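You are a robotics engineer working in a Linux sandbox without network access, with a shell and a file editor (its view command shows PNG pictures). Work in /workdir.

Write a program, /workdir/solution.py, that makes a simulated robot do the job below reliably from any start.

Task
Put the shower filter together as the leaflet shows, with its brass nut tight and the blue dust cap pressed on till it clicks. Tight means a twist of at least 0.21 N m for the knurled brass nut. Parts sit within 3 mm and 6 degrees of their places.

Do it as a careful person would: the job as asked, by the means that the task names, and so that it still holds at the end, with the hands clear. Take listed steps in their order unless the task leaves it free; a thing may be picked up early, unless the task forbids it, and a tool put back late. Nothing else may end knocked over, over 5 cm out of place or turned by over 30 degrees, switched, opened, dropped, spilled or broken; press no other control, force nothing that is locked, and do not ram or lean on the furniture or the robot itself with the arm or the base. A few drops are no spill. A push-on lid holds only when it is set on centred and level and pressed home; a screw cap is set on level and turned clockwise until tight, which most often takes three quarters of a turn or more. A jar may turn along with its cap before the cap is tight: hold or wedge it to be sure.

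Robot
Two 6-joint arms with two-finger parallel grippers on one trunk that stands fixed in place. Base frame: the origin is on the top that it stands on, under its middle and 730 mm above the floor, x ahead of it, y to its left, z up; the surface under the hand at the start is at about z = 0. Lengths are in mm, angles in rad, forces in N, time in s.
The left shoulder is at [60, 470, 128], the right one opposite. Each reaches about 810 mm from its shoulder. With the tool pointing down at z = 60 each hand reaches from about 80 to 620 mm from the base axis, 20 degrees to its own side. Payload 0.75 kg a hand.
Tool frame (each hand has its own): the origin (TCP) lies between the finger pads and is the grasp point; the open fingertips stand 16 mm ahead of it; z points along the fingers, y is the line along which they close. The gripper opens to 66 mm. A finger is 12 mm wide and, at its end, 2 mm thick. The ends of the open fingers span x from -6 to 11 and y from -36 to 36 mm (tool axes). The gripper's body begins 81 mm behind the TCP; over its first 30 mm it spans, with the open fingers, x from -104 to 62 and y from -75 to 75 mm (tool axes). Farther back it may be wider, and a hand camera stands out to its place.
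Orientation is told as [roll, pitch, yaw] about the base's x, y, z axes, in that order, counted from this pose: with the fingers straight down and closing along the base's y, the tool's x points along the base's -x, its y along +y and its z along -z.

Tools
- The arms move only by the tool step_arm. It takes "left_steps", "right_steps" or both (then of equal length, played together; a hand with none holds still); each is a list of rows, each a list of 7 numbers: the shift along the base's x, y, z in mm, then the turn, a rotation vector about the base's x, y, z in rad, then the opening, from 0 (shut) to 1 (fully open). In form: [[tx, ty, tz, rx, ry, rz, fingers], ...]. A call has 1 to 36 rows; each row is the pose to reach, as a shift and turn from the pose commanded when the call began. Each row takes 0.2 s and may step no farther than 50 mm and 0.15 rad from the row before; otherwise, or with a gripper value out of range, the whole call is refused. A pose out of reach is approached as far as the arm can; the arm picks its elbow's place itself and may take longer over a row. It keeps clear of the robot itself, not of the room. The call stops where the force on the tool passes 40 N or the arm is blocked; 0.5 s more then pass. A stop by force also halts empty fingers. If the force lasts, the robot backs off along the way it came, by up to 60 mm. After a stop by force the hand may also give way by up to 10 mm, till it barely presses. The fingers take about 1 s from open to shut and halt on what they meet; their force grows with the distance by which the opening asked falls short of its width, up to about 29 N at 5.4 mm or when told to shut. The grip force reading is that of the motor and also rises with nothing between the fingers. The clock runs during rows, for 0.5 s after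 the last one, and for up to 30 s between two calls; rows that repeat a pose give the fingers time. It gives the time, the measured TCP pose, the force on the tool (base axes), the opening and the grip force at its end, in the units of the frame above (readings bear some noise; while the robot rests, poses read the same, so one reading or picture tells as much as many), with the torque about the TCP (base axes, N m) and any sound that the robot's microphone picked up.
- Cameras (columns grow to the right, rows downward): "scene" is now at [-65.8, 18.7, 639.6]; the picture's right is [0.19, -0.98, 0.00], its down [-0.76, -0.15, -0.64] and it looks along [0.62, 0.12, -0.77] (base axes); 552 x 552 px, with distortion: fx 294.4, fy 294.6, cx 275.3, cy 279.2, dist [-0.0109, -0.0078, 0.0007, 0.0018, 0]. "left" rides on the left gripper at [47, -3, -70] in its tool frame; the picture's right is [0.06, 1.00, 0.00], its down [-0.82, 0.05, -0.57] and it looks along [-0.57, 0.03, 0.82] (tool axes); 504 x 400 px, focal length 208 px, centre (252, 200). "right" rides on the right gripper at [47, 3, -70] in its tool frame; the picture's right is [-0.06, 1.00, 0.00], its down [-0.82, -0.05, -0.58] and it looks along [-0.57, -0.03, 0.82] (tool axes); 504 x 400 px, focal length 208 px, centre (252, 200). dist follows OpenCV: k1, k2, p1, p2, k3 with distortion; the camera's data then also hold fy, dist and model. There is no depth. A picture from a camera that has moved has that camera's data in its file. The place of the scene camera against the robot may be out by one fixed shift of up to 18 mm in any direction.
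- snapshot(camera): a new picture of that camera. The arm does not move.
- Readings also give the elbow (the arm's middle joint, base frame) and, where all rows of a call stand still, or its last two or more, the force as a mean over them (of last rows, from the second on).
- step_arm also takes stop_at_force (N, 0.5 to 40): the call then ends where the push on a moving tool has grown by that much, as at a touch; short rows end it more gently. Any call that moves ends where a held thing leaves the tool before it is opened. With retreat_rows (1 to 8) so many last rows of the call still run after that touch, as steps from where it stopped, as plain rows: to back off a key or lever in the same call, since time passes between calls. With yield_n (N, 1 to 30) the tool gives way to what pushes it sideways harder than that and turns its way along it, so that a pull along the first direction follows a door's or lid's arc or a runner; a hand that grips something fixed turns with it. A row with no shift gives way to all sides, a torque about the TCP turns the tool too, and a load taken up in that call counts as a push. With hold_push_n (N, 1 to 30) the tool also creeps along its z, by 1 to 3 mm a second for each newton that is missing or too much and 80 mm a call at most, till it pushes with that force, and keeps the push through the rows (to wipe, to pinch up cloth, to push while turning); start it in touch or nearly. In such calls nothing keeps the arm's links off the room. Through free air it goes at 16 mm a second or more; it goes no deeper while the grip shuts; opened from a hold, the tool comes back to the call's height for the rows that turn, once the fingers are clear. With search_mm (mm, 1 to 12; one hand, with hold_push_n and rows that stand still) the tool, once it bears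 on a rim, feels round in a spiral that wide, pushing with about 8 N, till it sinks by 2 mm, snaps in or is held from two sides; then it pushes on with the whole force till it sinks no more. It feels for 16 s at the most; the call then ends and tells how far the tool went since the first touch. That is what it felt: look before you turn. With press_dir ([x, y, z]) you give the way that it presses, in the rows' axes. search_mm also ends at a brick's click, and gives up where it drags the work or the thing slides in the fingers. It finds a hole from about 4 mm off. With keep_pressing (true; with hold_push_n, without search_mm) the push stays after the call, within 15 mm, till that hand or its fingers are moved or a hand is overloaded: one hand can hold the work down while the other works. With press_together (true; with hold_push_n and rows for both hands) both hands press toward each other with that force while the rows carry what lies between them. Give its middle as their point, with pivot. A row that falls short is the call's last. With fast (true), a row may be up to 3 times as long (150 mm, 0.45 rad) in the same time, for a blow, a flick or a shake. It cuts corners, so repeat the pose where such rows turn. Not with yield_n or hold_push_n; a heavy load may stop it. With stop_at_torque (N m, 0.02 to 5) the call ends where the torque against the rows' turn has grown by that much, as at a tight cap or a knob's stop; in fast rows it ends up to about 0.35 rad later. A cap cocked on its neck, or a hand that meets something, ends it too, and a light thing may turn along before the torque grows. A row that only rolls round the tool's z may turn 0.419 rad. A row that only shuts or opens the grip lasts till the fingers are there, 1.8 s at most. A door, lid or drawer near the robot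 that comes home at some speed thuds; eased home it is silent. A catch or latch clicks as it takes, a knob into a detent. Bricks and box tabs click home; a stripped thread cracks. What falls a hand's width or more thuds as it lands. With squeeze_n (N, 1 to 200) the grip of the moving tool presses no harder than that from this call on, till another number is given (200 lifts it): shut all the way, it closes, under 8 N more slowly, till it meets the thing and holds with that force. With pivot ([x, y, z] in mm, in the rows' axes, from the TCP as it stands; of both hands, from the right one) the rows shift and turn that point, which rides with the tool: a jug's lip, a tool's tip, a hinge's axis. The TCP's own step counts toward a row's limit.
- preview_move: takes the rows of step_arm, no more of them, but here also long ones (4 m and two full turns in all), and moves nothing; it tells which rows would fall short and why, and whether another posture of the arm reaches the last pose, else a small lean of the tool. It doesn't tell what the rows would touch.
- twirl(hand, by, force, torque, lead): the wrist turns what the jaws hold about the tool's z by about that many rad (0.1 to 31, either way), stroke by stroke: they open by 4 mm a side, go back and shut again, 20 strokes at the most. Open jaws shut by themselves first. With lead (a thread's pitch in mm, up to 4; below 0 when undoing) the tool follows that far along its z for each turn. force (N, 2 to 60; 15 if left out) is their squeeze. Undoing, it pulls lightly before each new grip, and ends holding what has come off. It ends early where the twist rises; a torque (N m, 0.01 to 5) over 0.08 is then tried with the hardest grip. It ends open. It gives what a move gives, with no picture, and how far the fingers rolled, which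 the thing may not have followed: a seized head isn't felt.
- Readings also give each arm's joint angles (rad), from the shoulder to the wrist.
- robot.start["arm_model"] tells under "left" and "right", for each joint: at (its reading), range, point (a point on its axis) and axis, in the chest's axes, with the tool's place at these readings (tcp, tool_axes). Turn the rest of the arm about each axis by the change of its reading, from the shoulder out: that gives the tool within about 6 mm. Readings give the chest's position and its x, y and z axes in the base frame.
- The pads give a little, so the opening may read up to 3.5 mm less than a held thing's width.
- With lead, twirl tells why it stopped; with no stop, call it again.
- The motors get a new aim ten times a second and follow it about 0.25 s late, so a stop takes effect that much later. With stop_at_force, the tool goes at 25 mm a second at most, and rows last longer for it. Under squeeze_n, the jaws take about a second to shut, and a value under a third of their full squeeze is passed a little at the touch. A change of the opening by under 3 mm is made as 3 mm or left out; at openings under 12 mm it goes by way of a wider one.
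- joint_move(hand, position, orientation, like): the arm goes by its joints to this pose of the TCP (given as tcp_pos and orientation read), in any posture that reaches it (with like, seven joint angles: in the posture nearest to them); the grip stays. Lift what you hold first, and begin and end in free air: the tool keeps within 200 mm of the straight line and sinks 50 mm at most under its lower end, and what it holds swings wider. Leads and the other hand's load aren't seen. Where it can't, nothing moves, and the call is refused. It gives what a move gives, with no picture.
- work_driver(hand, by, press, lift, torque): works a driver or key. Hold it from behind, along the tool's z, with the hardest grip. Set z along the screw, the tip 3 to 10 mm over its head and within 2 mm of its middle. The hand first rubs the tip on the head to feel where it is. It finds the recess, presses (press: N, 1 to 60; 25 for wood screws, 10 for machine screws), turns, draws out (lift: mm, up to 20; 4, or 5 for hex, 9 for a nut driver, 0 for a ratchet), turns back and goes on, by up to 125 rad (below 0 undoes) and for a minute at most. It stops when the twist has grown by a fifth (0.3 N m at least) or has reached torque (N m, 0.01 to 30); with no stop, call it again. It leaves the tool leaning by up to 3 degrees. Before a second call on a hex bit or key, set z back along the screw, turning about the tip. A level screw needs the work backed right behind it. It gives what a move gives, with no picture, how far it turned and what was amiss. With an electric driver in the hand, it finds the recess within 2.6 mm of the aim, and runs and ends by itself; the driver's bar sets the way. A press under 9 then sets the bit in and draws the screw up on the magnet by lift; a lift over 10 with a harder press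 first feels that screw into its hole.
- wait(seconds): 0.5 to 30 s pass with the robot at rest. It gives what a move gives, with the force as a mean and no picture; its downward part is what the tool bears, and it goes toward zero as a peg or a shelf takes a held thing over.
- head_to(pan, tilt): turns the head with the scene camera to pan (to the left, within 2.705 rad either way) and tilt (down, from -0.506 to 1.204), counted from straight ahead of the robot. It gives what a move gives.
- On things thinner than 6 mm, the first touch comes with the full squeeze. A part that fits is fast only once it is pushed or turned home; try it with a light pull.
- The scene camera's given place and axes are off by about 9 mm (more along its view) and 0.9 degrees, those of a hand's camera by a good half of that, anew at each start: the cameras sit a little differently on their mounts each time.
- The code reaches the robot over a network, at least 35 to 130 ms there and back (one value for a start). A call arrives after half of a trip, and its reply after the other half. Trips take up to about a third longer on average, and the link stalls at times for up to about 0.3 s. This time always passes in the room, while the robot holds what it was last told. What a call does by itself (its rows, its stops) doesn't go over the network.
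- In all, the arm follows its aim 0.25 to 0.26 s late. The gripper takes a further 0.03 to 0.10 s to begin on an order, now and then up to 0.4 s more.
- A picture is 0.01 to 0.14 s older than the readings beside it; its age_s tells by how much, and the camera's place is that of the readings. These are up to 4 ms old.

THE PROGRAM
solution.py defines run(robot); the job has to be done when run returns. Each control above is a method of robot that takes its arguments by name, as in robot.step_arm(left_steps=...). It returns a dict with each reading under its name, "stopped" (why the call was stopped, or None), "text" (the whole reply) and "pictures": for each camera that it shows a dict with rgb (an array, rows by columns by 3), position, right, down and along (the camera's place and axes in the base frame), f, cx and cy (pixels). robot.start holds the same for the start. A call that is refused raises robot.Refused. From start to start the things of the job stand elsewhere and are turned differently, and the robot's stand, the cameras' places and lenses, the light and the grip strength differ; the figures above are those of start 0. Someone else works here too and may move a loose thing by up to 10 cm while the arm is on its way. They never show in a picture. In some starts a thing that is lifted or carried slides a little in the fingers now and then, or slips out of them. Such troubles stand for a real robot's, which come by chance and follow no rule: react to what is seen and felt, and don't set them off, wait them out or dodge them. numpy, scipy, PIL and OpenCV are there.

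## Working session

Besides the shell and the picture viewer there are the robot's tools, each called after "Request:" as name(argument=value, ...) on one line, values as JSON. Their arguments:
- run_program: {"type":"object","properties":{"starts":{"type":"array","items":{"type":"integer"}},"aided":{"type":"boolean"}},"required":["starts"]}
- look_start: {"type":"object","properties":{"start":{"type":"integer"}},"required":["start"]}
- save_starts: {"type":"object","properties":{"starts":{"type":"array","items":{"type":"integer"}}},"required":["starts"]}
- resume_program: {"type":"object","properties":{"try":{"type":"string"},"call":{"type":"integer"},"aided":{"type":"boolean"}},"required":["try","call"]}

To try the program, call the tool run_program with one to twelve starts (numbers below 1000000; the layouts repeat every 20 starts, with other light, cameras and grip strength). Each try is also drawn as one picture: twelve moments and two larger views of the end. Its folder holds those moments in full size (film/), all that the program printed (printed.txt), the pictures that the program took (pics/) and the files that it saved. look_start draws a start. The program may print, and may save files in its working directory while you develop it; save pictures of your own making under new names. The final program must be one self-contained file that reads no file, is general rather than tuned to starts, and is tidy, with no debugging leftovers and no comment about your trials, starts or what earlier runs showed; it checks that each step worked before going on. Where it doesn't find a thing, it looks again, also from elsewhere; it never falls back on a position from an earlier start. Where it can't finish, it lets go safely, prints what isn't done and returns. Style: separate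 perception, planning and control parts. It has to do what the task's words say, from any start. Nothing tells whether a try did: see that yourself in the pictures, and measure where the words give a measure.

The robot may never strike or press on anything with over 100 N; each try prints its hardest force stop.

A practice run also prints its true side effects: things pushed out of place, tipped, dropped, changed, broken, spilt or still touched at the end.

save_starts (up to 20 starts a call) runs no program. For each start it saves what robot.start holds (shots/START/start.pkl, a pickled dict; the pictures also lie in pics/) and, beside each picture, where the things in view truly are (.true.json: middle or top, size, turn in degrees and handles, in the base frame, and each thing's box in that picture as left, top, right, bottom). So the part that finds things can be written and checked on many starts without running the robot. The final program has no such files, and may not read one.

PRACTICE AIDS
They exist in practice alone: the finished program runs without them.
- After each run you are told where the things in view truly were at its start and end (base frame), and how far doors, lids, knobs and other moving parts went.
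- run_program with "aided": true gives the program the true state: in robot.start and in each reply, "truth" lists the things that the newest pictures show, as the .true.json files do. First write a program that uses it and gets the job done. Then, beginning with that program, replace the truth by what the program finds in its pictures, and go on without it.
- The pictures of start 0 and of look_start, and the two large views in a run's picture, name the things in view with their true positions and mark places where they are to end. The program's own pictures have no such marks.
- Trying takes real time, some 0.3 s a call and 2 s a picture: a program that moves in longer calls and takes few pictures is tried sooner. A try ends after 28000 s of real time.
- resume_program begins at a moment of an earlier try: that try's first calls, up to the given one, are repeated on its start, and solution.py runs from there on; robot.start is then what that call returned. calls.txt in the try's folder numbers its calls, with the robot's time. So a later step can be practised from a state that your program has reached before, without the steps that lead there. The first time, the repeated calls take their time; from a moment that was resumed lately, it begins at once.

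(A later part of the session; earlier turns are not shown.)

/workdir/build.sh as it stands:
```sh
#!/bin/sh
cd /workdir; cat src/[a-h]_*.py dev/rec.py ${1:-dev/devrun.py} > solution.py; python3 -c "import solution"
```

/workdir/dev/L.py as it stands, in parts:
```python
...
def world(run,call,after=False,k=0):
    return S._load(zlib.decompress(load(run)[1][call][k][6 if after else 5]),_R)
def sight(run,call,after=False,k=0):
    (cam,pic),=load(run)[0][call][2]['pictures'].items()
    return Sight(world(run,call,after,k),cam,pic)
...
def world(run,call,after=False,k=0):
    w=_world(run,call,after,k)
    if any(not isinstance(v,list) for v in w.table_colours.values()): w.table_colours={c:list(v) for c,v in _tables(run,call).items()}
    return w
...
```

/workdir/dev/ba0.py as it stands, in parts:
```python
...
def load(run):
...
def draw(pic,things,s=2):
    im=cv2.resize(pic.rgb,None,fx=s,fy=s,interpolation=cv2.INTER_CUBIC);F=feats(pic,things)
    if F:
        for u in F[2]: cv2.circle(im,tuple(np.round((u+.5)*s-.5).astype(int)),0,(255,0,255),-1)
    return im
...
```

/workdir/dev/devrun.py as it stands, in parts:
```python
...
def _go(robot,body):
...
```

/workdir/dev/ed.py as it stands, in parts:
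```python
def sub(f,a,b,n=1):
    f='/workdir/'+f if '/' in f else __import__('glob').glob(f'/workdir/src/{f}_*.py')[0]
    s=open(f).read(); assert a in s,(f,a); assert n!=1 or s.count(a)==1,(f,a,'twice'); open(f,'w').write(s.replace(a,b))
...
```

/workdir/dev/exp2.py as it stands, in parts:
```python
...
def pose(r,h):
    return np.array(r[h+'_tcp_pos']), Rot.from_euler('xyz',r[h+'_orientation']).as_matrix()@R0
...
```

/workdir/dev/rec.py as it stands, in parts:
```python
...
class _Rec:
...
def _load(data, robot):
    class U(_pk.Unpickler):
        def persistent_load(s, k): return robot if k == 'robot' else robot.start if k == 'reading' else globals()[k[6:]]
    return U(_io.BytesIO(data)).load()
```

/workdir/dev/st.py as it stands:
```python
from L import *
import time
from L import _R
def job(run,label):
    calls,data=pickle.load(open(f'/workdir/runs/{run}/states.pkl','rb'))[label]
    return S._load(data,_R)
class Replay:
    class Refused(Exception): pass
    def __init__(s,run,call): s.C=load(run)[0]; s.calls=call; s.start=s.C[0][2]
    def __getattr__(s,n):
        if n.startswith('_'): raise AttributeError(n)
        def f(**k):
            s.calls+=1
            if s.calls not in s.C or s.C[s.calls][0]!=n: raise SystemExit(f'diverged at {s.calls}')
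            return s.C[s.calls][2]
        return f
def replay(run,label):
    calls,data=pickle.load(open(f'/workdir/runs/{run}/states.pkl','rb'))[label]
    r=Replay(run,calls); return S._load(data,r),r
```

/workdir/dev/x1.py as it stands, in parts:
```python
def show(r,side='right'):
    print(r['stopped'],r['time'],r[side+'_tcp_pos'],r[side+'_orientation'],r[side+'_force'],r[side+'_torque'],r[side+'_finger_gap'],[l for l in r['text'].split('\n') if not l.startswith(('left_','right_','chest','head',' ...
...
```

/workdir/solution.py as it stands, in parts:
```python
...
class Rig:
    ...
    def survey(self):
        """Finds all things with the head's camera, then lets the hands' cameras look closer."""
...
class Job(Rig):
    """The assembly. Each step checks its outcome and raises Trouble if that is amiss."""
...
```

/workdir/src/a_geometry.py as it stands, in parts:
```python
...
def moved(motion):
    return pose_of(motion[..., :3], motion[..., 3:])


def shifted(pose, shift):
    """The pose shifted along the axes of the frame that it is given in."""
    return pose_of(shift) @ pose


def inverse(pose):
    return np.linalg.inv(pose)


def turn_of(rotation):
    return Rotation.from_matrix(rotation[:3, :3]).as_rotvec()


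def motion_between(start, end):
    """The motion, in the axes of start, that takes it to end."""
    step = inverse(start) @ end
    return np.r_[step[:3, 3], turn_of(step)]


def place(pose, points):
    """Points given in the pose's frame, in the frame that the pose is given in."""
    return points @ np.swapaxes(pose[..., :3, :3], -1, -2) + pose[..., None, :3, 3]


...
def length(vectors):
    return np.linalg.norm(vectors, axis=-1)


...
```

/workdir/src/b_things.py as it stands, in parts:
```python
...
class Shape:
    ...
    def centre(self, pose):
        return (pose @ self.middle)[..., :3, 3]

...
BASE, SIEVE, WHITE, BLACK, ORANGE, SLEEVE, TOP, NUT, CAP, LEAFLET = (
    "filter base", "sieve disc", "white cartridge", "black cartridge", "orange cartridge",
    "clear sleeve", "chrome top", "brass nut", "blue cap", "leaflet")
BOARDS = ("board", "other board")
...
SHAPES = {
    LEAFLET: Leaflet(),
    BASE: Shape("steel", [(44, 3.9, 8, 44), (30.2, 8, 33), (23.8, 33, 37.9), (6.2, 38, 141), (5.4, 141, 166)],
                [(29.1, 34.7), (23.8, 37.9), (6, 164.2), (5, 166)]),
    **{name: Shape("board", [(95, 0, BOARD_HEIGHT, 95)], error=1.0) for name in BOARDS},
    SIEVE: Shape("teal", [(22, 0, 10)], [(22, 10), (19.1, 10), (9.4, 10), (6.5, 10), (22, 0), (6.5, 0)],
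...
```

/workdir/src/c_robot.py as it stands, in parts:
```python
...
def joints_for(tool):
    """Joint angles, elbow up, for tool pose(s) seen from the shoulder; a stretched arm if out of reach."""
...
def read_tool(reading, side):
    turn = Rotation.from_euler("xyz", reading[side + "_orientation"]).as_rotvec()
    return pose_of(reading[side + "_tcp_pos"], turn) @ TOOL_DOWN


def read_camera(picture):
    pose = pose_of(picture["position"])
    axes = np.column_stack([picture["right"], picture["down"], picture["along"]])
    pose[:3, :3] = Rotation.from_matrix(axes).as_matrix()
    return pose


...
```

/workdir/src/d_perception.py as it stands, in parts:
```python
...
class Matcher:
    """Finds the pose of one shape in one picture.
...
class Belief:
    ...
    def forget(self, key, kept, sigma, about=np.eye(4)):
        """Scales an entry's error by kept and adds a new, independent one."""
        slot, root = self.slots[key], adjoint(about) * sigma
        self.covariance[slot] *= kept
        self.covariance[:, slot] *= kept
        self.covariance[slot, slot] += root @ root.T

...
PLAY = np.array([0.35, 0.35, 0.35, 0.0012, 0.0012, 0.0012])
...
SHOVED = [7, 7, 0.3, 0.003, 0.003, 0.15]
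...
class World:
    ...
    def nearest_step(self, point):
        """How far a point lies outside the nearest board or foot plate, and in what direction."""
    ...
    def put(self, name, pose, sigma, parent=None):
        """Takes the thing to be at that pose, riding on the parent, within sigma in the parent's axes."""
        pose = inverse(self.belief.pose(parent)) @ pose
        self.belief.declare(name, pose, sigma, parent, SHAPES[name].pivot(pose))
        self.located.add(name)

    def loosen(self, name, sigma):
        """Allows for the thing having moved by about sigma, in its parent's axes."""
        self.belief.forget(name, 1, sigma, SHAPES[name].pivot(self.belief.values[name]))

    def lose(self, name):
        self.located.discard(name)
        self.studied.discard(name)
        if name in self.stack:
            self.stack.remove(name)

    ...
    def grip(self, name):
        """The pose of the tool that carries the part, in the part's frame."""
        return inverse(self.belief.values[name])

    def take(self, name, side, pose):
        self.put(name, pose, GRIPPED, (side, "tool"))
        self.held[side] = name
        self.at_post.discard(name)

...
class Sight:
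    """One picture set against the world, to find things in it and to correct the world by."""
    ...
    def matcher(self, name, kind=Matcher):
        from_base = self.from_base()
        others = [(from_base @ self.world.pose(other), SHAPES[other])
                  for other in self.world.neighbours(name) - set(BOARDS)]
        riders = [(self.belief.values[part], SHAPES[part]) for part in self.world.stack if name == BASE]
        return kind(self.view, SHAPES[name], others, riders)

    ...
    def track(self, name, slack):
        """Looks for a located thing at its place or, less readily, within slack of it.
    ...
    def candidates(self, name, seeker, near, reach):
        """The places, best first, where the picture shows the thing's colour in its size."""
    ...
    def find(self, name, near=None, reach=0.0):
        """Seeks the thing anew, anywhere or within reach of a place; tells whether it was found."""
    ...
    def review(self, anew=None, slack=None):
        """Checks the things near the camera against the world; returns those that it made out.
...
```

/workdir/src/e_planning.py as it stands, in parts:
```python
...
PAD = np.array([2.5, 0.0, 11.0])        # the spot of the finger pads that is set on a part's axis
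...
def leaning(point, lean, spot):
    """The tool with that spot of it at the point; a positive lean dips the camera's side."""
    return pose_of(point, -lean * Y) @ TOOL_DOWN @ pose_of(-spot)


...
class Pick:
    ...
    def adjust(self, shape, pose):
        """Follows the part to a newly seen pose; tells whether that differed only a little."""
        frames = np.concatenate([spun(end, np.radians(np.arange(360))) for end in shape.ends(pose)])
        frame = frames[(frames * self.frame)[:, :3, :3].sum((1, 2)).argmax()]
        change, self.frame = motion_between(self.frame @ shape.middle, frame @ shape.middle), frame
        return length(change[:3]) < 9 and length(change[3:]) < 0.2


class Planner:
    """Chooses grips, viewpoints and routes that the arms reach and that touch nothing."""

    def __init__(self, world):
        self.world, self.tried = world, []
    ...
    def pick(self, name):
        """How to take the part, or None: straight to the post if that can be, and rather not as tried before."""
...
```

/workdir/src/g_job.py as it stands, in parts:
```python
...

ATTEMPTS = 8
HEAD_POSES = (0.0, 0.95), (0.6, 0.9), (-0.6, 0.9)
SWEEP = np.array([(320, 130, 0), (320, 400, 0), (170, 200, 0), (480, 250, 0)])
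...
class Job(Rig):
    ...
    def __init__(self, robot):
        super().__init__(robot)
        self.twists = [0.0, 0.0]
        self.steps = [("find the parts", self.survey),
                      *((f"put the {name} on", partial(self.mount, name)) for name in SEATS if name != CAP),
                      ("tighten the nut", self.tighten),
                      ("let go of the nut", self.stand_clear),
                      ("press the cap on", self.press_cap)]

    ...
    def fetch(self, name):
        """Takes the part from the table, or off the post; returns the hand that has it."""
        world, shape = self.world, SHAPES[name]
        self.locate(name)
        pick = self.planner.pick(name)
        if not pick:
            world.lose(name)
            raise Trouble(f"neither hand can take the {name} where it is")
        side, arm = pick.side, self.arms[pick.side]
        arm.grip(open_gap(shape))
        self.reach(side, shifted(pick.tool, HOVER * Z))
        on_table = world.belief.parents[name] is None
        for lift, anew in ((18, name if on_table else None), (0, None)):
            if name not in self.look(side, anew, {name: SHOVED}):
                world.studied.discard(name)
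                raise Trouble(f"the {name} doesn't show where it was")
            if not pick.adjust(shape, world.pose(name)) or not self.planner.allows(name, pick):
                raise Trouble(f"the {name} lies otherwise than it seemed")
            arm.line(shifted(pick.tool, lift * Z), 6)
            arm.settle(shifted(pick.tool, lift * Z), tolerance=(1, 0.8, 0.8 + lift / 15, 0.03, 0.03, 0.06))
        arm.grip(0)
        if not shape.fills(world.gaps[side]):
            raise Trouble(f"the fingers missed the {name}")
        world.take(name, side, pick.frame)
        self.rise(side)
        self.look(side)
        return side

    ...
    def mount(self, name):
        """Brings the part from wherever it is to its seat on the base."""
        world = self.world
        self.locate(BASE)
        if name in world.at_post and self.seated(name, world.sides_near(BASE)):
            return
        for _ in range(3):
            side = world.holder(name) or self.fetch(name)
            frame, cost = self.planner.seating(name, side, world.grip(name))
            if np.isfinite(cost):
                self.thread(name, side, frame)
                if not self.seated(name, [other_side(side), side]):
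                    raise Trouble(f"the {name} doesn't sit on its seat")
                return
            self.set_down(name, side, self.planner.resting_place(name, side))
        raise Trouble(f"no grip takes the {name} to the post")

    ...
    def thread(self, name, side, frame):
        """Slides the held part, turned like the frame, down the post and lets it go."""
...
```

```bash
cd /workdir && cat > dev/off.py <<'E'
# replay the pictures of a run without recorder against a world of another run of the same start
from st import *
import json
def pic(run,n):
    d=json.load(open(f'/workdir/runs/{run}/pics/{n}.json')); d['rgb']=np.array(Image.open(f'/workdir/runs/{run}/pics/{n}.png').convert('RGB')); return d
def setarm(w,start,side,p,gap):
    mount=inverse(read_tool(start,side))@read_camera(start['pictures'][side])
    tool=read_camera(p)@inverse(mount)
    joints=joints_for(inverse(w.shoulders[side])@tool); play=(side,'tool')
    kept=np.exp(-abs(joints-w.joints(side)).sum()/0.6)
    w.belief.joints[side,'joints']=joints; w.gaps[side]=gap
    w.belief.values[play]=moved(kept*motion_between(np.eye(4),w.belief.values[play]))
    w.belief.forget(play,kept,PLAY*np.sqrt(1-kept**2))
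E
cat > dev/o1.py <<'E'
from off import *
R='034_start2017'
start=load('035_start2017')[0][0][2]
D=np.array([1,1,1,57.3,57.3,57.3])
best=Matcher.best
def b(self,ms):
    m=best(self,ms)
    if self.shape is SHAPES[NUT]: print('     nut match sup %.2f col %.2f sur %.1f worth %.2f'%(m.support,m.colour,m.surprise,m.worth),m.premise is not None, motion_between(m.expected,m.pose)*D)
    return m
Matcher.best=b
ims=[]
for rep in range(3):
    j=job('035_start2017','mount_nut_388'); w=j.world
    w.loosen(BASE,SHOVED)
    for n,gap,anew in (('374_left',66,None),('379_left',45.8,NUT),('383_left',45.8,None),('394_left',28.1,None),('398_right',66,None),('399_left',28.1,None),('405_left',28.1,None)):
        side=n.split('_')[1]; p=pic(R,n)
        if n=='394_left':
            q=dict(p); q['position']=np.array(p['position'])-[0,0,w0]
            setarm(w,start,side,q,gap); w.take(NUT,'left',w.pose(NUT))
        setarm(w,start,side,p,gap)
        if n=='398_right': setarm(w,start,'left',pic(R,'399_left'),28.1)
        if n=='383_left': w0=pic(R,'394_left')['position'][2]-p['position'][2]+18
        s=Sight(w,side,p); r=s.review(anew,{NUT:SHOVED} if not w.held['left'] else None)
        print(n,r,w.centre(NUT),w.pose(NUT)[:3,2], w.grip(NUT)[:3,3] if w.held['left'] else '')
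        if rep==0 and n[:3]>'375': ims.append(cv2.resize(draw(s,zoom=4,crop=(w.centre(NUT),60),names=[NUT]),(400,400)))
show(ims,3)
E
dev/py o1.py; grep -h "press [0-9]" runs/03[1-5]*/trace.txt | grep -E "snap|click" | awk '{print $3}' | sort | uniq -c
```

```text
374_left {'leaflet', 'chrome top', 'filter base'} [ 255.46 -156.54   11.44] [-0.07  0.47  0.88] 
     nut match sup 0.71 col 0.93 sur 5.1 worth 1.00 True [  4.99   7.9   -3.83  34.66 -22.81  -0.04]
     nut match sup 0.72 col 0.93 sur 1.5 worth 1.42 True [ 0.29 -0.67 -2.17 -4.57 -1.92  1.4 ]
379_left {'board', 'blue cap', 'brass nut'} [ 255.84 -156.77   10.56] [-0.13  0.51  0.85] 
     nut match sup 0.76 col 0.91 sur 0.6 worth 1.32 False [ 0.03  0.15  0.2   0.51 -0.61  0.8 ]
383_left {'board', 'blue cap', 'brass nut'} [ 255.97 -156.46   10.63] [-0.14  0.5   0.86] 
     nut match sup 0.77 col 0.91 sur 7.4 worth 0.74 False [-9.78  6.53 -0.78  5.57  2.89  0.2 ]
394_left {'board', 'blue cap'} [ 255.93 -156.32   34.23] [-0.14  0.5   0.86] [-7.25 -1.59 16.82]
     nut match sup 0.49 col 0.84 sur 1.2 worth 0.82 False [-0.19  0.82 -0.04  5.28  2.06  0.18]
398_right {'leaflet', 'chrome top', 'clear sleeve', 'filter base'} [376.99  52.67 175.83] [-0.03  0.1   0.99] [-7.25 -1.59 16.82]
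     nut match sup 0.70 col 0.90 sur 5.6 worth 0.83 True [ -6.95  -0.04  -7.24 -14.05  -4.84  -0.56]
399_left {'leaflet', 'chrome top'} [377.07  52.75 175.86] [-0.03  0.1   0.99] [-7.25 -1.59 16.82]
     nut match sup 0.85 col 0.89 sur 5.6 worth 0.85 True [-9.82  7.87  1.6   8.31  1.99  0.34]
405_left {'leaflet', 'chrome top', 'filter base'} [376.79  53.32 183.17] [-0.04  0.11  0.99] [-7.25 -1.59 16.82]
374_left {'leaflet', 'chrome top', 'filter base'} [ 255.46 -156.54   11.44] [-0.07  0.47  0.88] 
     nut match sup 0.61 col 0.89 sur 3.1 worth 0.90 True [ 2.79  1.31 -0.49 25.55 -9.29  0.02]
     nut match sup 0.78 col 0.93 sur 1.6 worth 1.43 True [ 2.25  2.31 -1.5   4.94 -4.64  5.26]
379_left {'board', 'blue cap', 'brass nut'} [ 255.78 -156.21   11.37] [-0.15  0.5   0.85] 
     nut match sup 0.77 col 0.92 sur 1.2 worth 1.32 False [-0.24  0.21 -0.26  0.22  0.21 -0.18]
383_left {'board', 'blue cap', 'brass nut'} [ 256.31 -155.92   11.  ] [-0.14  0.5   0.86] 
     nut match sup 0.80 col 0.88 sur 7.3 worth 0.77 False [-9.2   7.05 -0.63  6.87  0.18  0.18]
394_left {'board', 'blue cap'} [ 256.31 -155.81   34.56] [-0.15  0.49  0.86] [-7.14 -1.69 16.36]
     nut match sup 0.48 col 0.85 sur 1.0 worth 0.82 False [-0.16  0.7  -0.9   3.2   1.96  0.1 ]
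398_right {'leaflet', 'chrome top', 'clear sleeve', 'filter base'} [377.24  53.03 176.32] [-0.04  0.1   0.99] [-7.14 -1.69 16.36]
     nut match sup 0.88 col 0.89 sur 5.8 worth 0.87 True [-9.75  7.5   0.79  7.02  0.04  0.23]
399_left {'leaflet', 'chrome top'} [377.31  53.11 176.35] [-0.04  0.1   0.99] [-7.14 -1.69 16.36]
     nut match sup 0.77 col 0.91 sur 5.5 worth 0.85 True [ -6.89  -0.09  -6.83 -15.08  -4.81  -0.55]
405_left {'leaflet', 'chrome top', 'filter base'} [377.05  53.73 183.6 ] [-0.04  0.1   0.99] [-7.14 -1.69 16.36]
374_left {'leaflet', 'chrome top', 'filter base'} [ 255.46 -156.54   11.44] [-0.07  0.47  0.88] 
     nut match sup 0.62 col 0.88 sur 3.6 worth 0.94 True [  3.67   2.65  -1.22  27.86 -14.11   0.04]
     nut match sup 0.80 col 0.93 sur 1.3 worth 1.45 True [ 0.97 -0.11 -1.2  -3.11 -4.46  4.62]
379_left {'board', 'blue cap', 'brass nut'} [ 255.93 -156.42   10.93] [-0.15  0.49  0.86] 
     nut match sup 0.78 col 0.92 sur 0.9 worth 1.33 False [-0.22  0.2   0.04  0.31 -0.1   0.17]
383_left {'board', 'blue cap', 'brass nut'} [ 256.15 -155.51   10.83] [-0.15  0.48  0.86] 
     nut match sup 0.70 col 0.92 sur 5.6 worth 0.69 True [ -6.64   0.2   -5.62 -14.65  -8.51  -0.44]
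394_left {'board', 'blue cap'} [ 256.15 -155.39   34.4 ] [-0.15  0.48  0.86] [-7.15 -1.51 16.59]
     nut match sup 0.51 col 0.84 sur 1.0 worth 0.74 False [-0.94  1.43 -0.92  0.35  0.34  0.01]
398_right {'leaflet', 'chrome top', 'clear sleeve', 'filter base'} [377.04  53.55 176.13] [-0.04  0.08  1.  ] [-7.15 -1.51 16.59]
     nut match sup 0.77 col 0.90 sur 5.7 worth 0.77 True [ -7.07  -0.49  -7.29 -15.75  -4.73  -0.4 ]
399_left {'leaflet', 'chrome top'} [377.12  53.62 176.14] [-0.04  0.08  1.  ] [-7.15 -1.51 16.59]
     nut match sup 0.71 col 0.87 sur 6.6 worth 0.79 False [-7.8   6.32 -2.04  4.99 -2.48  0.08]
405_left {'leaflet', 'chrome top', 'filter base'} [376.85  54.26 183.44] [-0.04  0.09  1.  ] [-7.15 -1.51 16.59]
      7 12
     11 17
     17 22
      2 26
```

View /tmp/s.png

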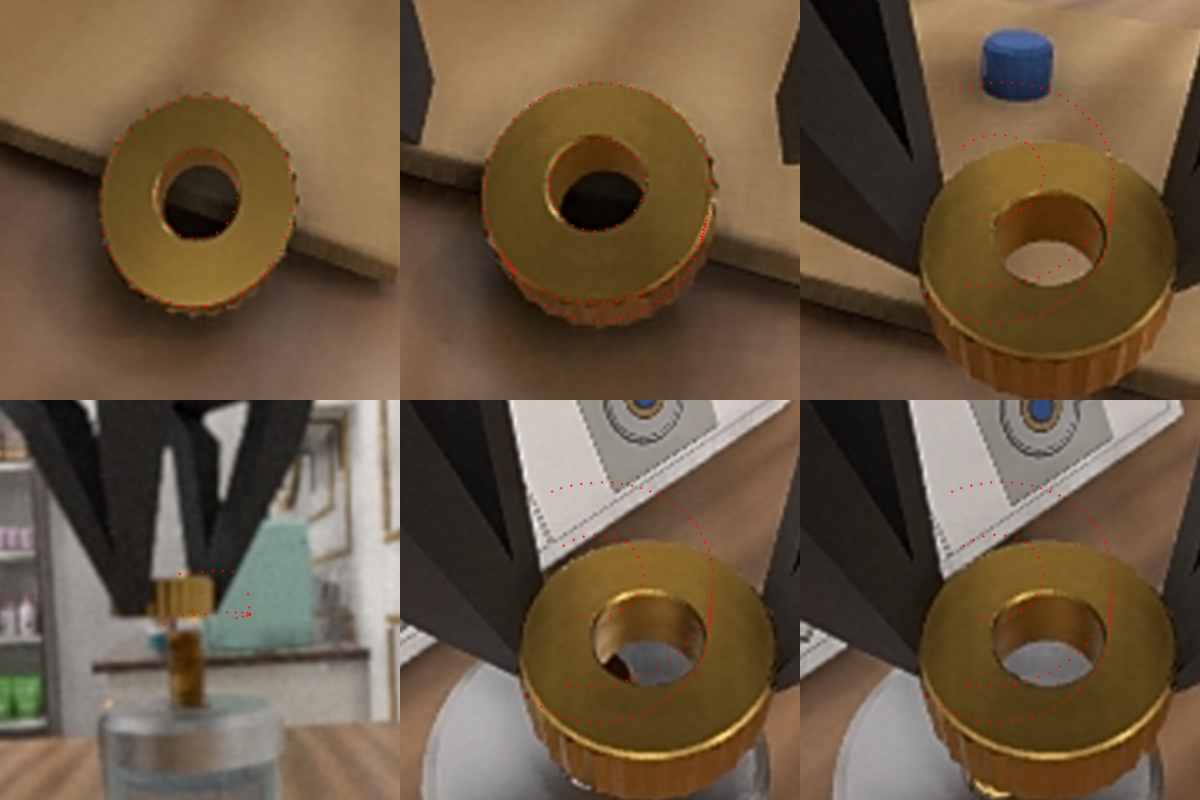

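```bash
cd /workdir && cat > dev/o2.py <<'E'
from off import *
R='034_start2017'
start=load('035_start2017')[0][0][2]
D=np.array([1,1,1,57.3,57.3,57.3])
j=job('035_start2017','mount_nut_388'); w=j.world
for n,gap,anew in (('374_left',66,None),('379_left',45.8,NUT),('383_left',45.8,None)):
    p=pic(R,n); setarm(w,start,'left',p,gap); Sight(w,'left',p).review(anew,{NUT:SHOVED})
    print(n,'tool',w.tool('left')[:3,3],'z',w.tool('left')[:3,2],'y',w.tool('left')[:3,1],'joints',w.joints('left'),'\n  nut in tool',(inverse(w.tool('left'))@w.pose(NUT))[:3,3],(inverse(w.tool('left'))@w.pose(NUT))[:3,2])
p=pic(R,'394_left'); setarm(w,start,'left',p,28.1)
print('after rise tool',w.tool('left')[:3,3],'z',w.tool('left')[:3,2],'y',w.tool('left')[:3,1],w.joints('left'))
w.held['left']=NUT
for rep in range(4):
    w.put(NUT,w.tool('left')@inverse(leaning(5*Z,0.2,PAD)),[5,2,5,.1,.2,.1],('left','tool'))
    s=Sight(w,'left',p); print(s.track(NUT,None),w.belief.values[NUT][:3,3],w.belief.values[NUT][:3,2],w.grip(NUT)[:3,3])
E
dev/py o2.py; sed -n 1,12p runs/034_start2021/calls.txt >/dev/null; tail -32 runs/034_start2021/calls.txt | tr '\n' ';'; echo; tail -32 runs/034_start2022/calls.txt | tr '\n' ';'; echo; for r in runs/03[1-5]*/trace.txt; do echo $(echo $r | cut -d/ -f2) $(grep -E "   press (12|17|22|26|30)" $r | tail -1 | cut -c1-70); done
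```

```text
374_left tool [341.82 174.52 202.47] z [ 0.17 -0.62 -0.76] y [0.97 0.26 0.01] joints [-0.59 -0.15  1.98 -0.66  0.79  1.04] 
  nut in tool [-104.34 -169.6   343.09] [-0.21  0.05 -0.98]
379_left tool [ 254.95 -154.12   76.23] z [ 0.07 -0.48 -0.87] y [ 0.92  0.37 -0.13] joints [-1.23  0.83  0.86 -0.17  0.91 -0.  ] 
  nut in tool [28.54  8.61 64.09] [ 0.04 -0.06 -1.  ]
383_left tool [ 256.51 -153.94   38.09] z [ 0.16 -0.42 -0.89] y [ 0.91  0.41 -0.03] joints [-1.26  0.9   0.85 -0.02  0.89 -0.12] 
  nut in tool [10.84 -0.45 30.82] [ 0.06  0.05 -1.  ]
after rise tool [ 247.96 -152.38   44.16] z [ 0.15 -0.43 -0.89] y [ 0.91  0.41 -0.04] [-1.27  0.87  0.88 -0.03  0.89 -0.12]
True [ 8.63 -0.11 16.27] [-0.09 -0.03 -1.  ] [ 7.18  0.68 16.95]
True [ 8.41 -0.16 16.44] [-0.05  0.   -1.  ] [ 7.54  0.15 16.85]
True [ 8.37 -0.24 16.46] [-0.05  0.01 -1.  ] [ 7.53  0.13 16.87]
True [ 8.37 -0.18 16.48] [-0.05  0.   -1.  ] [ 7.51  0.14 16.89]
661 1251.3 s step_arm;662 1251.4 s snapshot;663 1253.9 s step_arm;664 1255.8 s step_arm;665 1257.2 s step_arm;666 1259.2 s step_arm;667 1262.1 s step_arm;668 1265.1 s step_arm;669 1268.0 s step_arm;670 1271.0 s step_arm;671 1272.4 s step_arm;672 1273.6 s step_arm;673 1274.9 s step_arm;674 1276.6 s step_arm;675 1279.5 s step_arm;676 1279.6 s snapshot;677 1282.2 s step_arm;678 1285.2 s step_arm;679 1285.2 s snapshot;680 1287.6 s step_arm;681 1290.0 s step_arm;682 1291.4 s step_arm;683 1292.9 s step_arm;684 1295.9 s step_arm;685 1298.8 s step_arm;686 1301.8 s step_arm;687 1304.1 s step_arm;688 1305.6 s step_arm;689 1307.3 s step_arm;690 1310.3 s step_arm;691 1310.3 s snapshot;692 1316.7 s step_arm;
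543 1160.4 s step_arm;544 1160.5 s snapshot;545 1161.5 s snapshot;546 1164.9 s step_arm;547 1165.0 s snapshot;548 1165.8 s snapshot;549 1168.4 s step_arm;550 1170.0 s step_arm;551 1172.2 s step_arm;552 1172.4 s snapshot;553 1175.3 s step_arm;554 1183.3 s step_arm;555 1187.3 s step_arm;556 1187.4 s snapshot;557 1190.8 s step_arm;558 1193.2 s step_arm;559 1194.6 s step_arm;560 1196.0 s step_arm;561 1197.4 s step_arm;562 1199.1 s step_arm;563 1202.1 s step_arm;564 1205.1 s step_arm;565 1208.1 s step_arm;566 1211.1 s step_arm;567 1212.7 s step_arm;568 1214.0 s step_arm;569 1215.4 s step_arm;570 1217.1 s step_arm;571 1220.2 s step_arm;572 1220.3 s snapshot;573 1221.8 s snapshot;574 1228.6 s step_arm;
031_start40 [542] press 22 [1.0, -0.6, 28.0] snap
031_start41 [485] press 22 [5.0, -5.3, 30.0] snap
031_start42 [589] press 17 [4.1, -5.0, 23.5] snap
031_start43 [519] press 12 [1.1, -4.7, 17.7] snap
031_start44 [630] press 17 [4.2, -6.2, 24.5] snap
031_start45 [543] press 17 [0.5, -2.0, 23.0] snap
031_start46 [580] press 12 [2.2, -3.1, 17.4] snap
031_start47 [579] press 22 [1.9, 1.6, 29.8] snap
031_start48 [580] press 17 [1.4, -6.3, 22.1] snap
031_start49
031_start50 [574] press 26 [1.8, -2.2, 31.7] snap
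031_start51 [537] press 12 [3.8, -5.1, 17.8] snap
032_start52 [486] press 17 [0.9, -1.4, 24.8] snap
032_start53 [495] press 22 [-0.4, 3.3, 28.7] snap
032_start54 [527] press 22 [-2.5, 3.6, 24.5] snap
032_start55 [592] press 12 [1.5, 4.7, 15.2] snap
032_start56 [663] press 17 [-1.0, -1.2, 21.6] snap
032_start57 [533] press 12 [7.6, -9.9, 19.7] snap
032_start58 [510] press 22 [1.0, -1.8, 29.7] snap
032_start59 [665] press 22 [0.0, 0.9, 27.2] snap
032_start60 [590] press 22 [0.0, -0.5, 27.4] snap
032_start62 [722] press 22 [1.8, -3.5, 28.4] snap
032_start68 [607] press 22 [1.2, -4.2, 29.5] snap
032_start69 [524] press 17 [2.3, 5.2, 25.1] snap
033_start1063 [550] press 22 [0.0, -3.5, 30.1] snap
033_start1064 [742] press 26 [3.2, -6.1, 35.1] snap
033_start1065 [511] press 17 [1.3, -2.6, 23.8] snap
033_start1066 [563] press 22 [0.9, -1.9, 28.2] snap
033_start1067 [514] press 22 [1.6, 0.4, 28.0] snap
033_start1070 [501] press 12 [0.6, -3.2, 18.2] snap
033_start1071 [534] press 22 [2.6, -3.4, 28.5] snap
033_start1072 [558] press 17 [0.0, -0.3, 19.2] snap
033_start1073 [474] press 22 [-1.0, 2.2, 25.8] snap
033_start1074 [537] press 12 [3.3, -5.3, 18.0] snap
033_start1075 [492] press 22 [0.5, 3.8, 29.0] snap
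033_start1076 [660] press 17 [-0.2, 1.0, 24.3] snap
035_start2017 [645] press 17 [4.3, -4.5, 23.6] snap
035_start2021 [482] press 22 [1.2, -2.8, 30.0] snap
035_start2022 [526] press 26 [4.1, -7.0, 36.6]
```

```bash
cd /workdir && cat dev/ed.py && cat > dev/e36.py <<'E'
from ed import *
sub('e_planning','''        return length(change[:3]) < 9 and length(change[3:]) < 0.2
''','''        return length(change[:3]) < 9 and length(change[3:]) < 0.2

    def gripped(self, tool):
        """The part's pose once the fingers, with the tool at that pose, have drawn it to their middle."""
        aside = place(inverse(tool) @ self.tool, PAD)[0, 1]
        return shifted(self.frame, -aside * tool[:3, 1])
''')
sub('g_job','''        world.take(name, side, pick.frame)
''','''        world.take(name, side, pick.gripped(arm.tool))
        self.tries_left = TRIES_PER_GRIP
''')
sub('g_job','ATTEMPTS = 8\n','ATTEMPTS, TRIES_PER_GRIP = 12, 3\n')
sub('g_job','''        self.twists = [0.0, 0.0]
''','''        self.twists, self.tries_left = [0.0, 0.0], TRIES_PER_GRIP
''')
sub('g_job','''        """Brings the part from wherever it is to its seat on the base."""
''','''        """Brings the part from wherever it is to its seat on the base, with a new grip if one won't do."""
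''')
sub('g_job','''            if np.isfinite(cost):
                self.thread(name, side, frame)
''','''            if np.isfinite(cost) and self.tries_left:
                self.tries_left -= 1
                self.thread(name, side, frame)
''')
E
dev/py e36.py; ./build.sh; cat > dev/o3.py <<'E'
from L import *
from L import _R
Sg=pickle.load(open('/workdir/runs/033_start1065/sights.pkl','rb'))
for k in sorted(Sg):
    if k>45: break
    for e in Sg[k]:
        w=S._load(zlib.decompress(e[6]),_R)
        if SIEVE in w.located and e[0]!='scene': print(k,e[0],e[1],e[2][:1],SIEVE in e[4],w.centre(SIEVE),w.pose(SIEVE)[:3,2],'dist',round(length(w.centre(SIEVE)-w.pose(e[0])[:3,3])),'step',w.nearest_step(w.centre(SIEVE)))
E
dev/py o3.py; head -20 runs/033_start1065/trace.txt
```

```text
def sub(f,a,b,n=1):
    f='/workdir/'+f if '/' in f else __import__('glob').glob(f'/workdir/src/{f}_*.py')[0]
    s=open(f).read(); assert a in s,(f,a); assert n!=1 or s.count(a)==1,(f,a,'twice'); open(f,'w').write(s.replace(a,b))
def cut(f,a,b,new):
    """replace from the start of a up to (not including) b"""
    f='/workdir/'+f if '/' in f else __import__('glob').glob(f'/workdir/src/{f}_*.py')[0]
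    s=open(f).read(); i=s.index(a); j=s.index(b,i+1) if b else len(s); open(f,'w').write(s[:i]+new+s[j:])
5 left review (None,) False [255.88 434.69  25.89] [0.46 0.89 0.08] dist 239 step (np.float64(276.8486122140398), array([-0.24,  0.97, -0.  ]))
7 left review ('sieve disc',) True [270.02 447.07   5.65] [-0.03  0.06  1.  ] dist 246 step (np.float64(285.2088560895278), array([-0.24,  0.97, -0.  ]))
9 left review ('orange cartridge',) False [270.56 446.36   5.27] [-0.03  0.06  1.  ] dist 264 step (np.float64(285.6205805831744), array([-0.24,  0.97, -0.  ]))
12 right review (None,) False [268.28 442.57   6.11] [-0.02  0.06  1.  ] dist 522 step (np.float64(284.86958373398403), array([-0.23,  0.97, -0.  ]))
14 right review ('clear sleeve',) False [268.32 443.49   6.21] [-0.02  0.06  1.  ] dist 781 step (np.float64(284.82107579432073), array([-0.22,  0.97, -0.  ]))
16 right review ('chrome top',) False [268.22 443.58   6.23] [-0.02  0.06  1.  ] dist 607 step (np.float64(284.7881863605157), array([-0.22,  0.97, -0.  ]))
18 right review ('brass nut',) False [268.35 443.38   6.34] [-0.02  0.06  1.  ] dist 792 step (np.float64(284.8274734331299), array([-0.22,  0.97, -0.  ]))
20 right review ('blue cap',) False [268.5  443.59   6.4 ] [-0.02  0.06  1.  ] dist 790 step (np.float64(284.8147723582894), array([-0.22,  0.97,  0.  ]))
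24 left review ('sieve disc',) True [268.29 442.01  10.29] [-0.02  0.29  0.96] dist 135 step (np.float64(283.4044552169251), array([-0.22,  0.97,  0.  ]))
27 left review ('sieve disc',) True [268.16 444.37   5.01] [-0.  0.  1.] dist 144 step (np.float64(286.09154903231484), array([-0.22,  0.97,  0.  ]))
30 left review ('sieve disc',) True [268.82 442.25   9.97] [-0.01  0.27  0.96] dist 135 step (np.float64(283.79425155428584), array([-0.22,  0.97,  0.  ]))
33 left review ('sieve disc',) True [268.11 442.21  10.22] [0.   0.28 0.96] dist 131 step (np.float64(283.72317598469857), array([-0.22,  0.97,  0.  ]))
35 left review (None,) True [268.57 442.49  10.45] [-0.    0.27  0.96] dist 108 step (np.float64(283.93020541329827), array([-0.22,  0.97,  0.  ]))
40 left review (None,) True [268.05 442.96  54.18] [0.01 0.26 0.96] dist 96 step (np.float64(284.4980995217435), array([-0.22,  0.97,  0.  ]))
43 right review (None,) True [324.32 117.37 184.18] [-0.01 -0.    1.  ] dist 230 step (np.float64(-42.45154432632205), array([0.98, 0.22, 0.  ]))
44 left review (None,) True [323.71 117.07 184.18] [-0.01 -0.    1.  ] dist 95 step (np.float64(-42.28975507305771), array([ 0.22, -0.97, -0.  ]))
[3] > study filter base left
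[5]    study True
[5] > study sieve disc left
[7]    study True
[7] > study orange cartridge left
[9]    study True
[9] > study filter base right
[12]    study True
[12] > study clear sleeve right
[14]    study True
[14] > study chrome top right
[16]    study True
[16] > study brass nut right
[18]    study True
[18] > study blue cap right
[20]    study True
[20] > mount sieve disc
[20] > fetch sieve disc
[24] TROUBLE the sieve disc lies otherwise than it seemed
[24] > mount sieve discTraceback (most recent call last):
  File "/workdir/dev/e36.py", line 2, in <module>
    sub('e_planning','''        return length(change[:3]) < 9 and length(change[3:]) < 0.2
    ~~~^^^^^^^^^^^^^^^^^^^^^^^^^^^^^^^^^^^^^^^^^^^^^^^^^^^^^^^^^^^^^^^^^^^^^^^^^^^^^^^^^^^
    ''','''        return length(change[:3]) < 9 and length(change[3:]) < 0.2
    ^^^^^^^^^^^^^^^^^^^^^^^^^^^^^^^^^^^^^^^^^^^^^^^^^^^^^^^^^^^^^^^^^^^^^^^^^
    ...<4 lines>...
            return shifted(self.frame, -aside * tool[:3, 1])
            ^^^^^^^^^^^^^^^^^^^^^^^^^^^^^^^^^^^^^^^^^^^^^^^^
    ''')
    ^^^^
  File "/workdir/dev/ed.py", line 2, in sub
    f='/workdir/'+f if '/' in f else __import__('glob').glob(f'/workdir/src/{f}_*.py')[0]
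                                     ~~~~~~~~~~~~~~~~~~~~~~~~~~~~~~~~~~~~~~~~~~~~~~~~~^^^
IndexError: list index out of range
```

```bash
cd /workdir && sed -i "s/'e_planning'/'e'/; s/'g_job'/'g'/" dev/e36.py && dev/py e36.py && ./build.sh && diff -r src dev/src_033 | head -50; cat > dev/o4.py <<'E'
from L import *
from L import _R
import glob
for f in sorted(glob.glob('/workdir/runs/03[1-5]*/sights.pkl')):
    Sg=pickle.load(open(f,'rb')); ks=sorted(Sg)
    e=[e for e in Sg[ks[0]]]
    w=S._load(zlib.decompress(e[-1][6]),_R)
    w2=S._load(zlib.decompress(Sg[ks[-1]][-1][6]),_R)
    print(f.split('/')[3],'missed',set(SHAPES)-w.located or '',[w.centre(b)[:2].round().tolist() for b in BOARDS if b in w.located],[w2.centre(b)[:2].round().tolist() for b in BOARDS if b in w2.located])
E
dev/py o4.py
```

```text
diff -r src/e_planning.py dev/src_033/e_planning.py
96,100d95
<     def gripped(self, tool):
<         """The part's pose once the fingers, with the tool at that pose, have drawn it to their middle."""
<         aside = place(inverse(tool) @ self.tool, PAD)[0, 1]
<         return shifted(self.frame, -aside * tool[:3, 1])
< 
diff -r src/g_job.py dev/src_033/g_job.py
7c7
< ATTEMPTS, TRIES_PER_GRIP = 12, 3
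---
> ATTEMPTS = 8
158c158
<         self.twists, self.tries_left = [0.0, 0.0], TRIES_PER_GRIP
---
>         self.twists = [0.0, 0.0]
214,215c214
<         world.take(name, side, pick.gripped(arm.tool))
<         self.tries_left = TRIES_PER_GRIP
---
>         world.take(name, side, pick.frame)
232c231
<         """Brings the part from wherever it is to its seat on the base, with a new grip if one won't do."""
---
>         """Brings the part from wherever it is to its seat on the base."""
240,241c239
<             if np.isfinite(cost) and self.tries_left:
<                 self.tries_left -= 1
---
>             if np.isfinite(cost):
031_start40 missed  [[338.0, -110.0], [330.0, 425.0]] [[338.0, -112.0], [326.0, 422.0]]
031_start41 missed  [[344.0, -227.0], [330.0, 304.0]] [[339.0, -234.0], [327.0, 299.0]]
031_start42 missed  [[306.0, -248.0], [316.0, 329.0]] [[330.0, -252.0], [331.0, 323.0]]
031_start43 missed  [[238.0, -293.0], [243.0, 232.0]] [[236.0, -283.0], [237.0, 239.0]]
031_start45 missed  [[281.0, -171.0], [285.0, 334.0]] [[289.0, -165.0], [293.0, 339.0]]
031_start46 missed  [[266.0, -259.0], [226.0, 314.0]] [[267.0, -259.0], [232.0, 313.0]]
031_start47 missed  [[364.0, -332.0], [323.0, 167.0]] [[373.0, -328.0], [339.0, 170.0]]
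031_start48 missed  [[205.0, -226.0], [203.0, 250.0]] [[190.0, -218.0], [182.0, 257.0]]
031_start49 missed  [[218.0, -262.0], [242.0, 276.0]] [[228.0, -242.0], [242.0, 297.0]]
031_start50 missed  [[274.0, 366.0], [296.0, -163.0]] [[282.0, 344.0], [304.0, -182.0]]
031_start51 missed  [[351.0, -227.0], [315.0, 347.0]] [[347.0, -239.0], [314.0, 335.0]]
032_start52 missed  [[329.0, -180.0], [314.0, 367.0]] [[313.0, -182.0], [297.0, 361.0]]
032_start53 missed  [[296.0, 321.0], [289.0, -204.0]] [[292.0, 339.0], [284.0, -184.0]]
032_start54 missed  [[282.0, 393.0], [291.0, -198.0]] [[287.0, 389.0], [285.0, -198.0]]
032_start55 missed  [[332.0, -202.0], [352.0, 336.0]] [[336.0, -205.0], [341.0, 333.0]]
032_start56 missed  [[271.0, -237.0], [278.0, 251.0]] [[259.0, -230.0], [265.0, 258.0]]
032_start57 missed  [[306.0, -267.0], [300.0, 280.0]] [[330.0, -252.0], [315.0, 297.0]]
032_start58 missed  [[279.0, -177.0], [274.0, 372.0]] [[285.0, -181.0], [274.0, 365.0]]
032_start59 missed  [[265.0, 281.0], [290.0, -207.0]] [[246.0, 278.0], [278.0, -210.0]]
032_start60 missed  [[347.0, -124.0], [327.0, 414.0]] [[340.0, -115.0], [328.0, 418.0]]
032_start68 missed {'blue cap'} [[179.0, -237.0], [175.0, 239.0]] [[183.0, -218.0], [176.0, 261.0]]
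032_start69 missed {'other board'} [[244.0, -220.0]] [[231.0, -236.0]]
033_start1063 missed  [[254.0, -278.0], [242.0, 246.0]] [[239.0, -280.0], [237.0, 242.0]]
033_start1065 missed {'other board'} [[299.0, -167.0]] [[292.0, -164.0]]
033_start1066 missed  [[240.0, 328.0], [272.0, -247.0]] [[235.0, 313.0], [269.0, -257.0]]
033_start1067 missed  [[385.0, -335.0], [357.0, 164.0]] [[375.0, -331.0], [342.0, 174.0]]
033_start1070 missed  [[294.0, 351.0], [311.0, -176.0]] [[286.0, 343.0], [307.0, -182.0]]
033_start1071 missed  [[342.0, -231.0], [311.0, 344.0]] [[343.0, -241.0], [311.0, 333.0]]
033_start1072 missed  [[305.0, -184.0], [287.0, 363.0]] [[310.0, -183.0], [294.0, 361.0]]
033_start1073 missed  [[282.0, -158.0], [279.0, 368.0]] [[285.0, -175.0], [288.0, 349.0]]
033_start1074 missed  [[314.0, 395.0], [318.0, -196.0]] [[292.0, 387.0], [289.0, -198.0]]
033_start1075 missed  [[352.0, -205.0], [347.0, 337.0]] [[338.0, -208.0], [338.0, 332.0]]
033_start1076 missed  [[249.0, -216.0], [256.0, 271.0]] [[253.0, -229.0], [259.0, 261.0]]
035_start2017 missed  [[311.0, -239.0], [307.0, 309.0]] [[329.0, -248.0], [314.0, 298.0]]
035_start2021 missed  [[337.0, -244.0], [329.0, 288.0]] [[338.0, -234.0], [327.0, 294.0]]
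035_start2022 missed  [[328.0, -250.0], [327.0, 328.0]] [[331.0, -250.0], [328.0, 324.0]]
```

```bash
cd /workdir && ls dev shots | tr '\n' ' '; du -sh shots; cat > dev/surveyrun.py <<'E'
def run(robot):
    robot=_Rec(robot)
    def body():
        job=Job(robot); job.survey()
        print('missed',set(SHAPES)-job.world.located)
    _go(robot,body)
E
cat src/[a-h]_*.py dev/rec.py dev/devrun.py dev/surveyrun.py > solution.py
```

```text
dev: L.py NOTES.md after.py ba0.py ba1.py ba2.py cmd_.py coldata.py creep.py crop.py ctl0.py ctl1.py devrun.py droprun.py drops.py e1.py e2.py e36.py ed.py en2.py ent.py exp2.py exp3.py exp4.py exp5.py face.py faces.py final_034.py finger.py fitcap.py fitshape.py fliprun.py hand_geo.py hy.py k2.py kin0.py kinds.py lagdata.py lageval.py mont.py mv.py mv2.py nut.py nutface.py nutrun.py o1.py o2.py o3.py o4.py off.py off1.py off2.py off3.py overlay.py policy.py policy2.py policy_show.py py q.py reach.py reach2.py rec.py replay.py resid.py resume.py rp.py sheet.py showims.py sim.py slack.py slack2.py sq.py src_022 src_023 src_025 src_027 src_028pre src_029 src_031 src_032 src_033 st.py stiff.py stiff2.py t1.py t10.py t11.py t12.py t2.py t3.py t4.py t5.py t6.py t7.py t8.py t9.py tc.py tr.sh vw.py x1.py xc.py  shots: 0 1 10 11 12 13 14 15 16 17 18 19 2 3 4 5 6 7 8 9 61M	shots
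```

Request:
run_program(starts=[69,1065], aided=true)

```text
start 69: the program ran to its end; ended at 82 s after 21 calls; force stops 0; side effects: none; picture: runs/036_start69/film.png
truly, at the start (base frame, mm): filter base middle [237.0, -12.0, 83.0], turned 105.0 degrees; sieve disc middle [251.0, 391.0, 13.0], turned -12.0 degrees; white felt cartridge middle [314.0, 204.0, 17.0], turned 172.0 degrees; black carbon cartridge middle [169.0, 294.0, 20.0], turned 168.0 degrees; orange mineral cartridge middle [330.0, 305.0, 20.0], turned 96.0 degrees; clear filter sleeve middle [357.0, -332.0, 51.0], turned -2.0 degrees; chrome filter top middle [160.0, -208.0, 18.0], turned 62.0 degrees; knurled brass nut middle [269.0, -105.0, 6.0], turned -80.0 degrees; blue dust cap middle [214.0, -311.0, 16.0], turned 40.0 degrees; housing board middle [229.0, -239.0, 4.0], turned -88.0 degrees; shower filter leaflet middle [512.0, 51.0, 133.0], turned -89.0 degrees; cartridge board middle [255.0, 296.0, 4.0], turned -70.0 degrees
truly, at the end (base frame, mm): filter base middle [237.0, -12.0, 83.0], turned 105.0 degrees; sieve disc middle [251.0, 391.0, 13.0], turned -12.0 degrees; white felt cartridge middle [314.0, 204.0, 17.0], turned 172.0 degrees; black carbon cartridge middle [169.0, 294.0, 20.0], turned 168.0 degrees; orange mineral cartridge middle [330.0, 305.0, 20.0], turned 96.0 degrees; clear filter sleeve middle [357.0, -332.0, 51.0], turned -2.0 degrees; chrome filter top middle [160.0, -208.0, 18.0], turned 62.0 degrees; knurled brass nut middle [269.0, -105.0, 6.0], turned -80.0 degrees; blue dust cap middle [214.0, -311.0, 16.0], turned 40.0 degrees; cartridge board middle [255.0, 296.0, 4.0], turned -70.0 degrees; shower filter leaflet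 middle [512.0, 51.0, 133.0], turned -89.0 degrees; housing board middle [229.0, -239.0, 4.0], turned -88.0 degrees
missed set()
cpu 32

start 1065: the program ran to its end; ended at 78 s after 20 calls; force stops 0; side effects: none; picture: runs/036_start1065/film.png
truly, at the start (base frame, mm): filter base middle [315.0, 119.0, 83.0], turned -77.0 degrees; sieve disc middle [257.0, 444.0, 11.0], turned 124.0 degrees; white felt cartridge middle [359.0, 282.0, 20.0], turned 53.0 degrees; black carbon cartridge middle [263.0, 367.0, 20.0], turned -36.0 degrees; orange mineral cartridge middle [264.0, 237.0, 18.0], turned -43.0 degrees; clear filter sleeve middle [400.0, -275.0, 51.0], turned 77.0 degrees; chrome filter top middle [390.0, -57.0, 14.0], turned -156.0 degrees; knurled brass nut middle [278.0, -298.0, 6.0], turned -20.0 degrees; blue dust cap middle [118.0, -260.0, 8.0], turned -142.0 degrees; cartridge board middle [285.0, 340.0, 4.0], turned -90.0 degrees; housing board middle [284.0, -161.0, 4.0], turned -93.0 degrees; shower filter leaflet middle [545.0, 102.0, 133.0], turned -89.0 degrees
truly, at the end (base frame, mm): filter base middle [315.0, 119.0, 83.0], turned -77.0 degrees; sieve disc middle [257.0, 444.0, 11.0], turned 124.0 degrees; white felt cartridge middle [359.0, 282.0, 20.0], turned 53.0 degrees; black carbon cartridge middle [263.0, 367.0, 20.0], turned -36.0 degrees; orange mineral cartridge middle [264.0, 237.0, 18.0], turned -43.0 degrees; clear filter sleeve middle [400.0, -275.0, 51.0], turned 77.0 degrees; chrome filter top middle [390.0, -57.0, 14.0], turned -156.0 degrees; knurled brass nut middle [278.0, -298.0, 6.0], turned -20.0 degrees; blue dust cap middle [118.0, -260.0, 8.0], turned -142.0 degrees;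 housing board middle [284.0, -161.0, 4.0], turned -93.0 degrees; cartridge board middle [285.0, 340.0, 4.0], turned -90.0 degrees
missed {'other board'}
cpu 32
```

```bash
cd /workdir && cat > dev/o5.py <<'E'
from st import *
best=Matcher.best
def b(self,ms):
    m=best(self,ms)
    if self.shape is SHAPES[BOARDS[1]]: print('     match sup %.2f col %.2f sur %.1f worth %.2f score %.2f'%(m.support,m.colour,m.surprise,m.worth,m.score),(CAM@m.pose)[:3,3], np.degrees(turn_of(CAM@m.pose)[2]))
    return m
Matcher.best=b
ims=[]
for run in ('036_start69','036_start1065'):
    C,Sg=load(run); k=sorted(Sg)[0]
    i=[i for i,e in enumerate(Sg[k]) if e[2]==(BOARDS[1],)][0]
    for rep in range(3):
        s=sight(run,k,False,i); CAM=s.world.pose('scene')
        print(run,[c[:2,3].round() for c in s.candidates(BOARDS[1],s.matcher(BOARDS[1],Seeker),None,0)]); print(s.find(BOARDS[1]))
    ims.append(draw(s,2,crop=((280,100,0),130)))
    for k in sorted(Sg)[1:]:
        s=sight(run,k,True); w=s.world; CAM=w.pose(s.camera)
        if s.camera!='left': continue
        w.lose(BOARDS[1]); print(k,s.camera,Sg[k][0][2],s.find(BOARDS[1]),w.pose(BOARDS[1])[:3,3] if BOARDS[1] in w.located else '')
show(ims)
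E
dev/py o5.py
```

```text
036_start69 [array([260., 320.]), array([212., -76.]), array([ 596., -256.]), array([ 104., -304.])]
     match sup 0.66 col 0.50 sur 1.1 worth 0.91 score 0.59 [269.09 316.81  -2.39] 19.788748784669682
True
036_start69 [array([260., 320.]), array([212., -76.]), array([ 596., -256.]), array([ 104., -304.])]
     match sup 0.66 col 0.51 sur 1.2 worth 0.92 score 0.60 [268.98 316.8   -2.39] 19.83541119704203
True
036_start69 [array([260., 320.]), array([212., -76.]), array([ 596., -256.]), array([ 104., -304.])]
     match sup 0.66 col 0.50 sur 1.1 worth 0.91 score 0.60 [269.02 316.75  -2.29] 19.88422157298621
True
     match sup 0.53 col 0.28 sur 2.5 worth 0.42 score 0.22 [ 393.04 -218.8    -0.22] 13.359432341957072
5 left (None, None) False 
     match sup 0.59 col 0.22 sur 0.6 worth 0.63 score 0.33 [ 591.25 -412.94   -0.47] 0.5744659508425358
15 left (None, None) False 
     match sup 0.88 col 0.48 sur 1.0 worth 1.12 score 0.69 [259.65 302.96  -0.53] 20.081337655943337
17 left ('sieve disc', None) True [259.51 302.83  -0.02]
     match sup 0.98 col 0.49 sur 0.9 worth 1.22 score 0.74 [253.93 301.78  -0.21] 19.87037663343795
19 left ('black cartridge', None) True [254.   301.77  -0.01]
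     match sup 0.98 col 0.34 sur 0.9 worth 1.29 score 0.81 [253.98 301.96  -0.  ] 19.91517943290279
21 left ('orange cartridge', None) True [254.05 301.97   0.  ]
036_start1065 [array([296., 356.]), array([152., 356.]), array([ 644., -208.]), array([632., 548.])]
     match sup 0.44 col 0.63 sur 0.9 worth 0.64 score 0.43 [291.99 364.4    0.04] 69.96732459932588
False
036_start1065 [array([296., 356.]), array([152., 356.]), array([ 644., -208.]), array([632., 548.])]
     match sup 0.43 col 0.62 sur 0.9 worth 0.63 score 0.43 [291.97 363.32   0.15] 69.9310322205217
False
036_start1065 [array([296., 356.]), array([152., 356.]), array([ 644., -208.]), array([632., 548.])]
     match sup 0.45 col 0.70 sur 0.5 worth 0.67 score 0.45 [292.59 357.29  -0.18] 72.70636551632542
False
     match sup 0.58 col 0.06 sur 0.9 worth 0.28 score -0.01 [ 658.49 -515.4    -2.49] -0.5404147769388143
5 left (None, None) False 
     match sup 0.93 col 0.60 sur 0.7 worth 1.25 score 0.79 [300.15 342.42  -0.65] 1.142991438268285
7 left ('sieve disc', None) True [298.13 339.68  -0.03]
     match sup 0.30 col 0.38 sur 0.7 worth 0.33 score 0.18 [347.29 348.86   0.82] 46.76100248102477
9 left ('white cartridge', None) False 
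```

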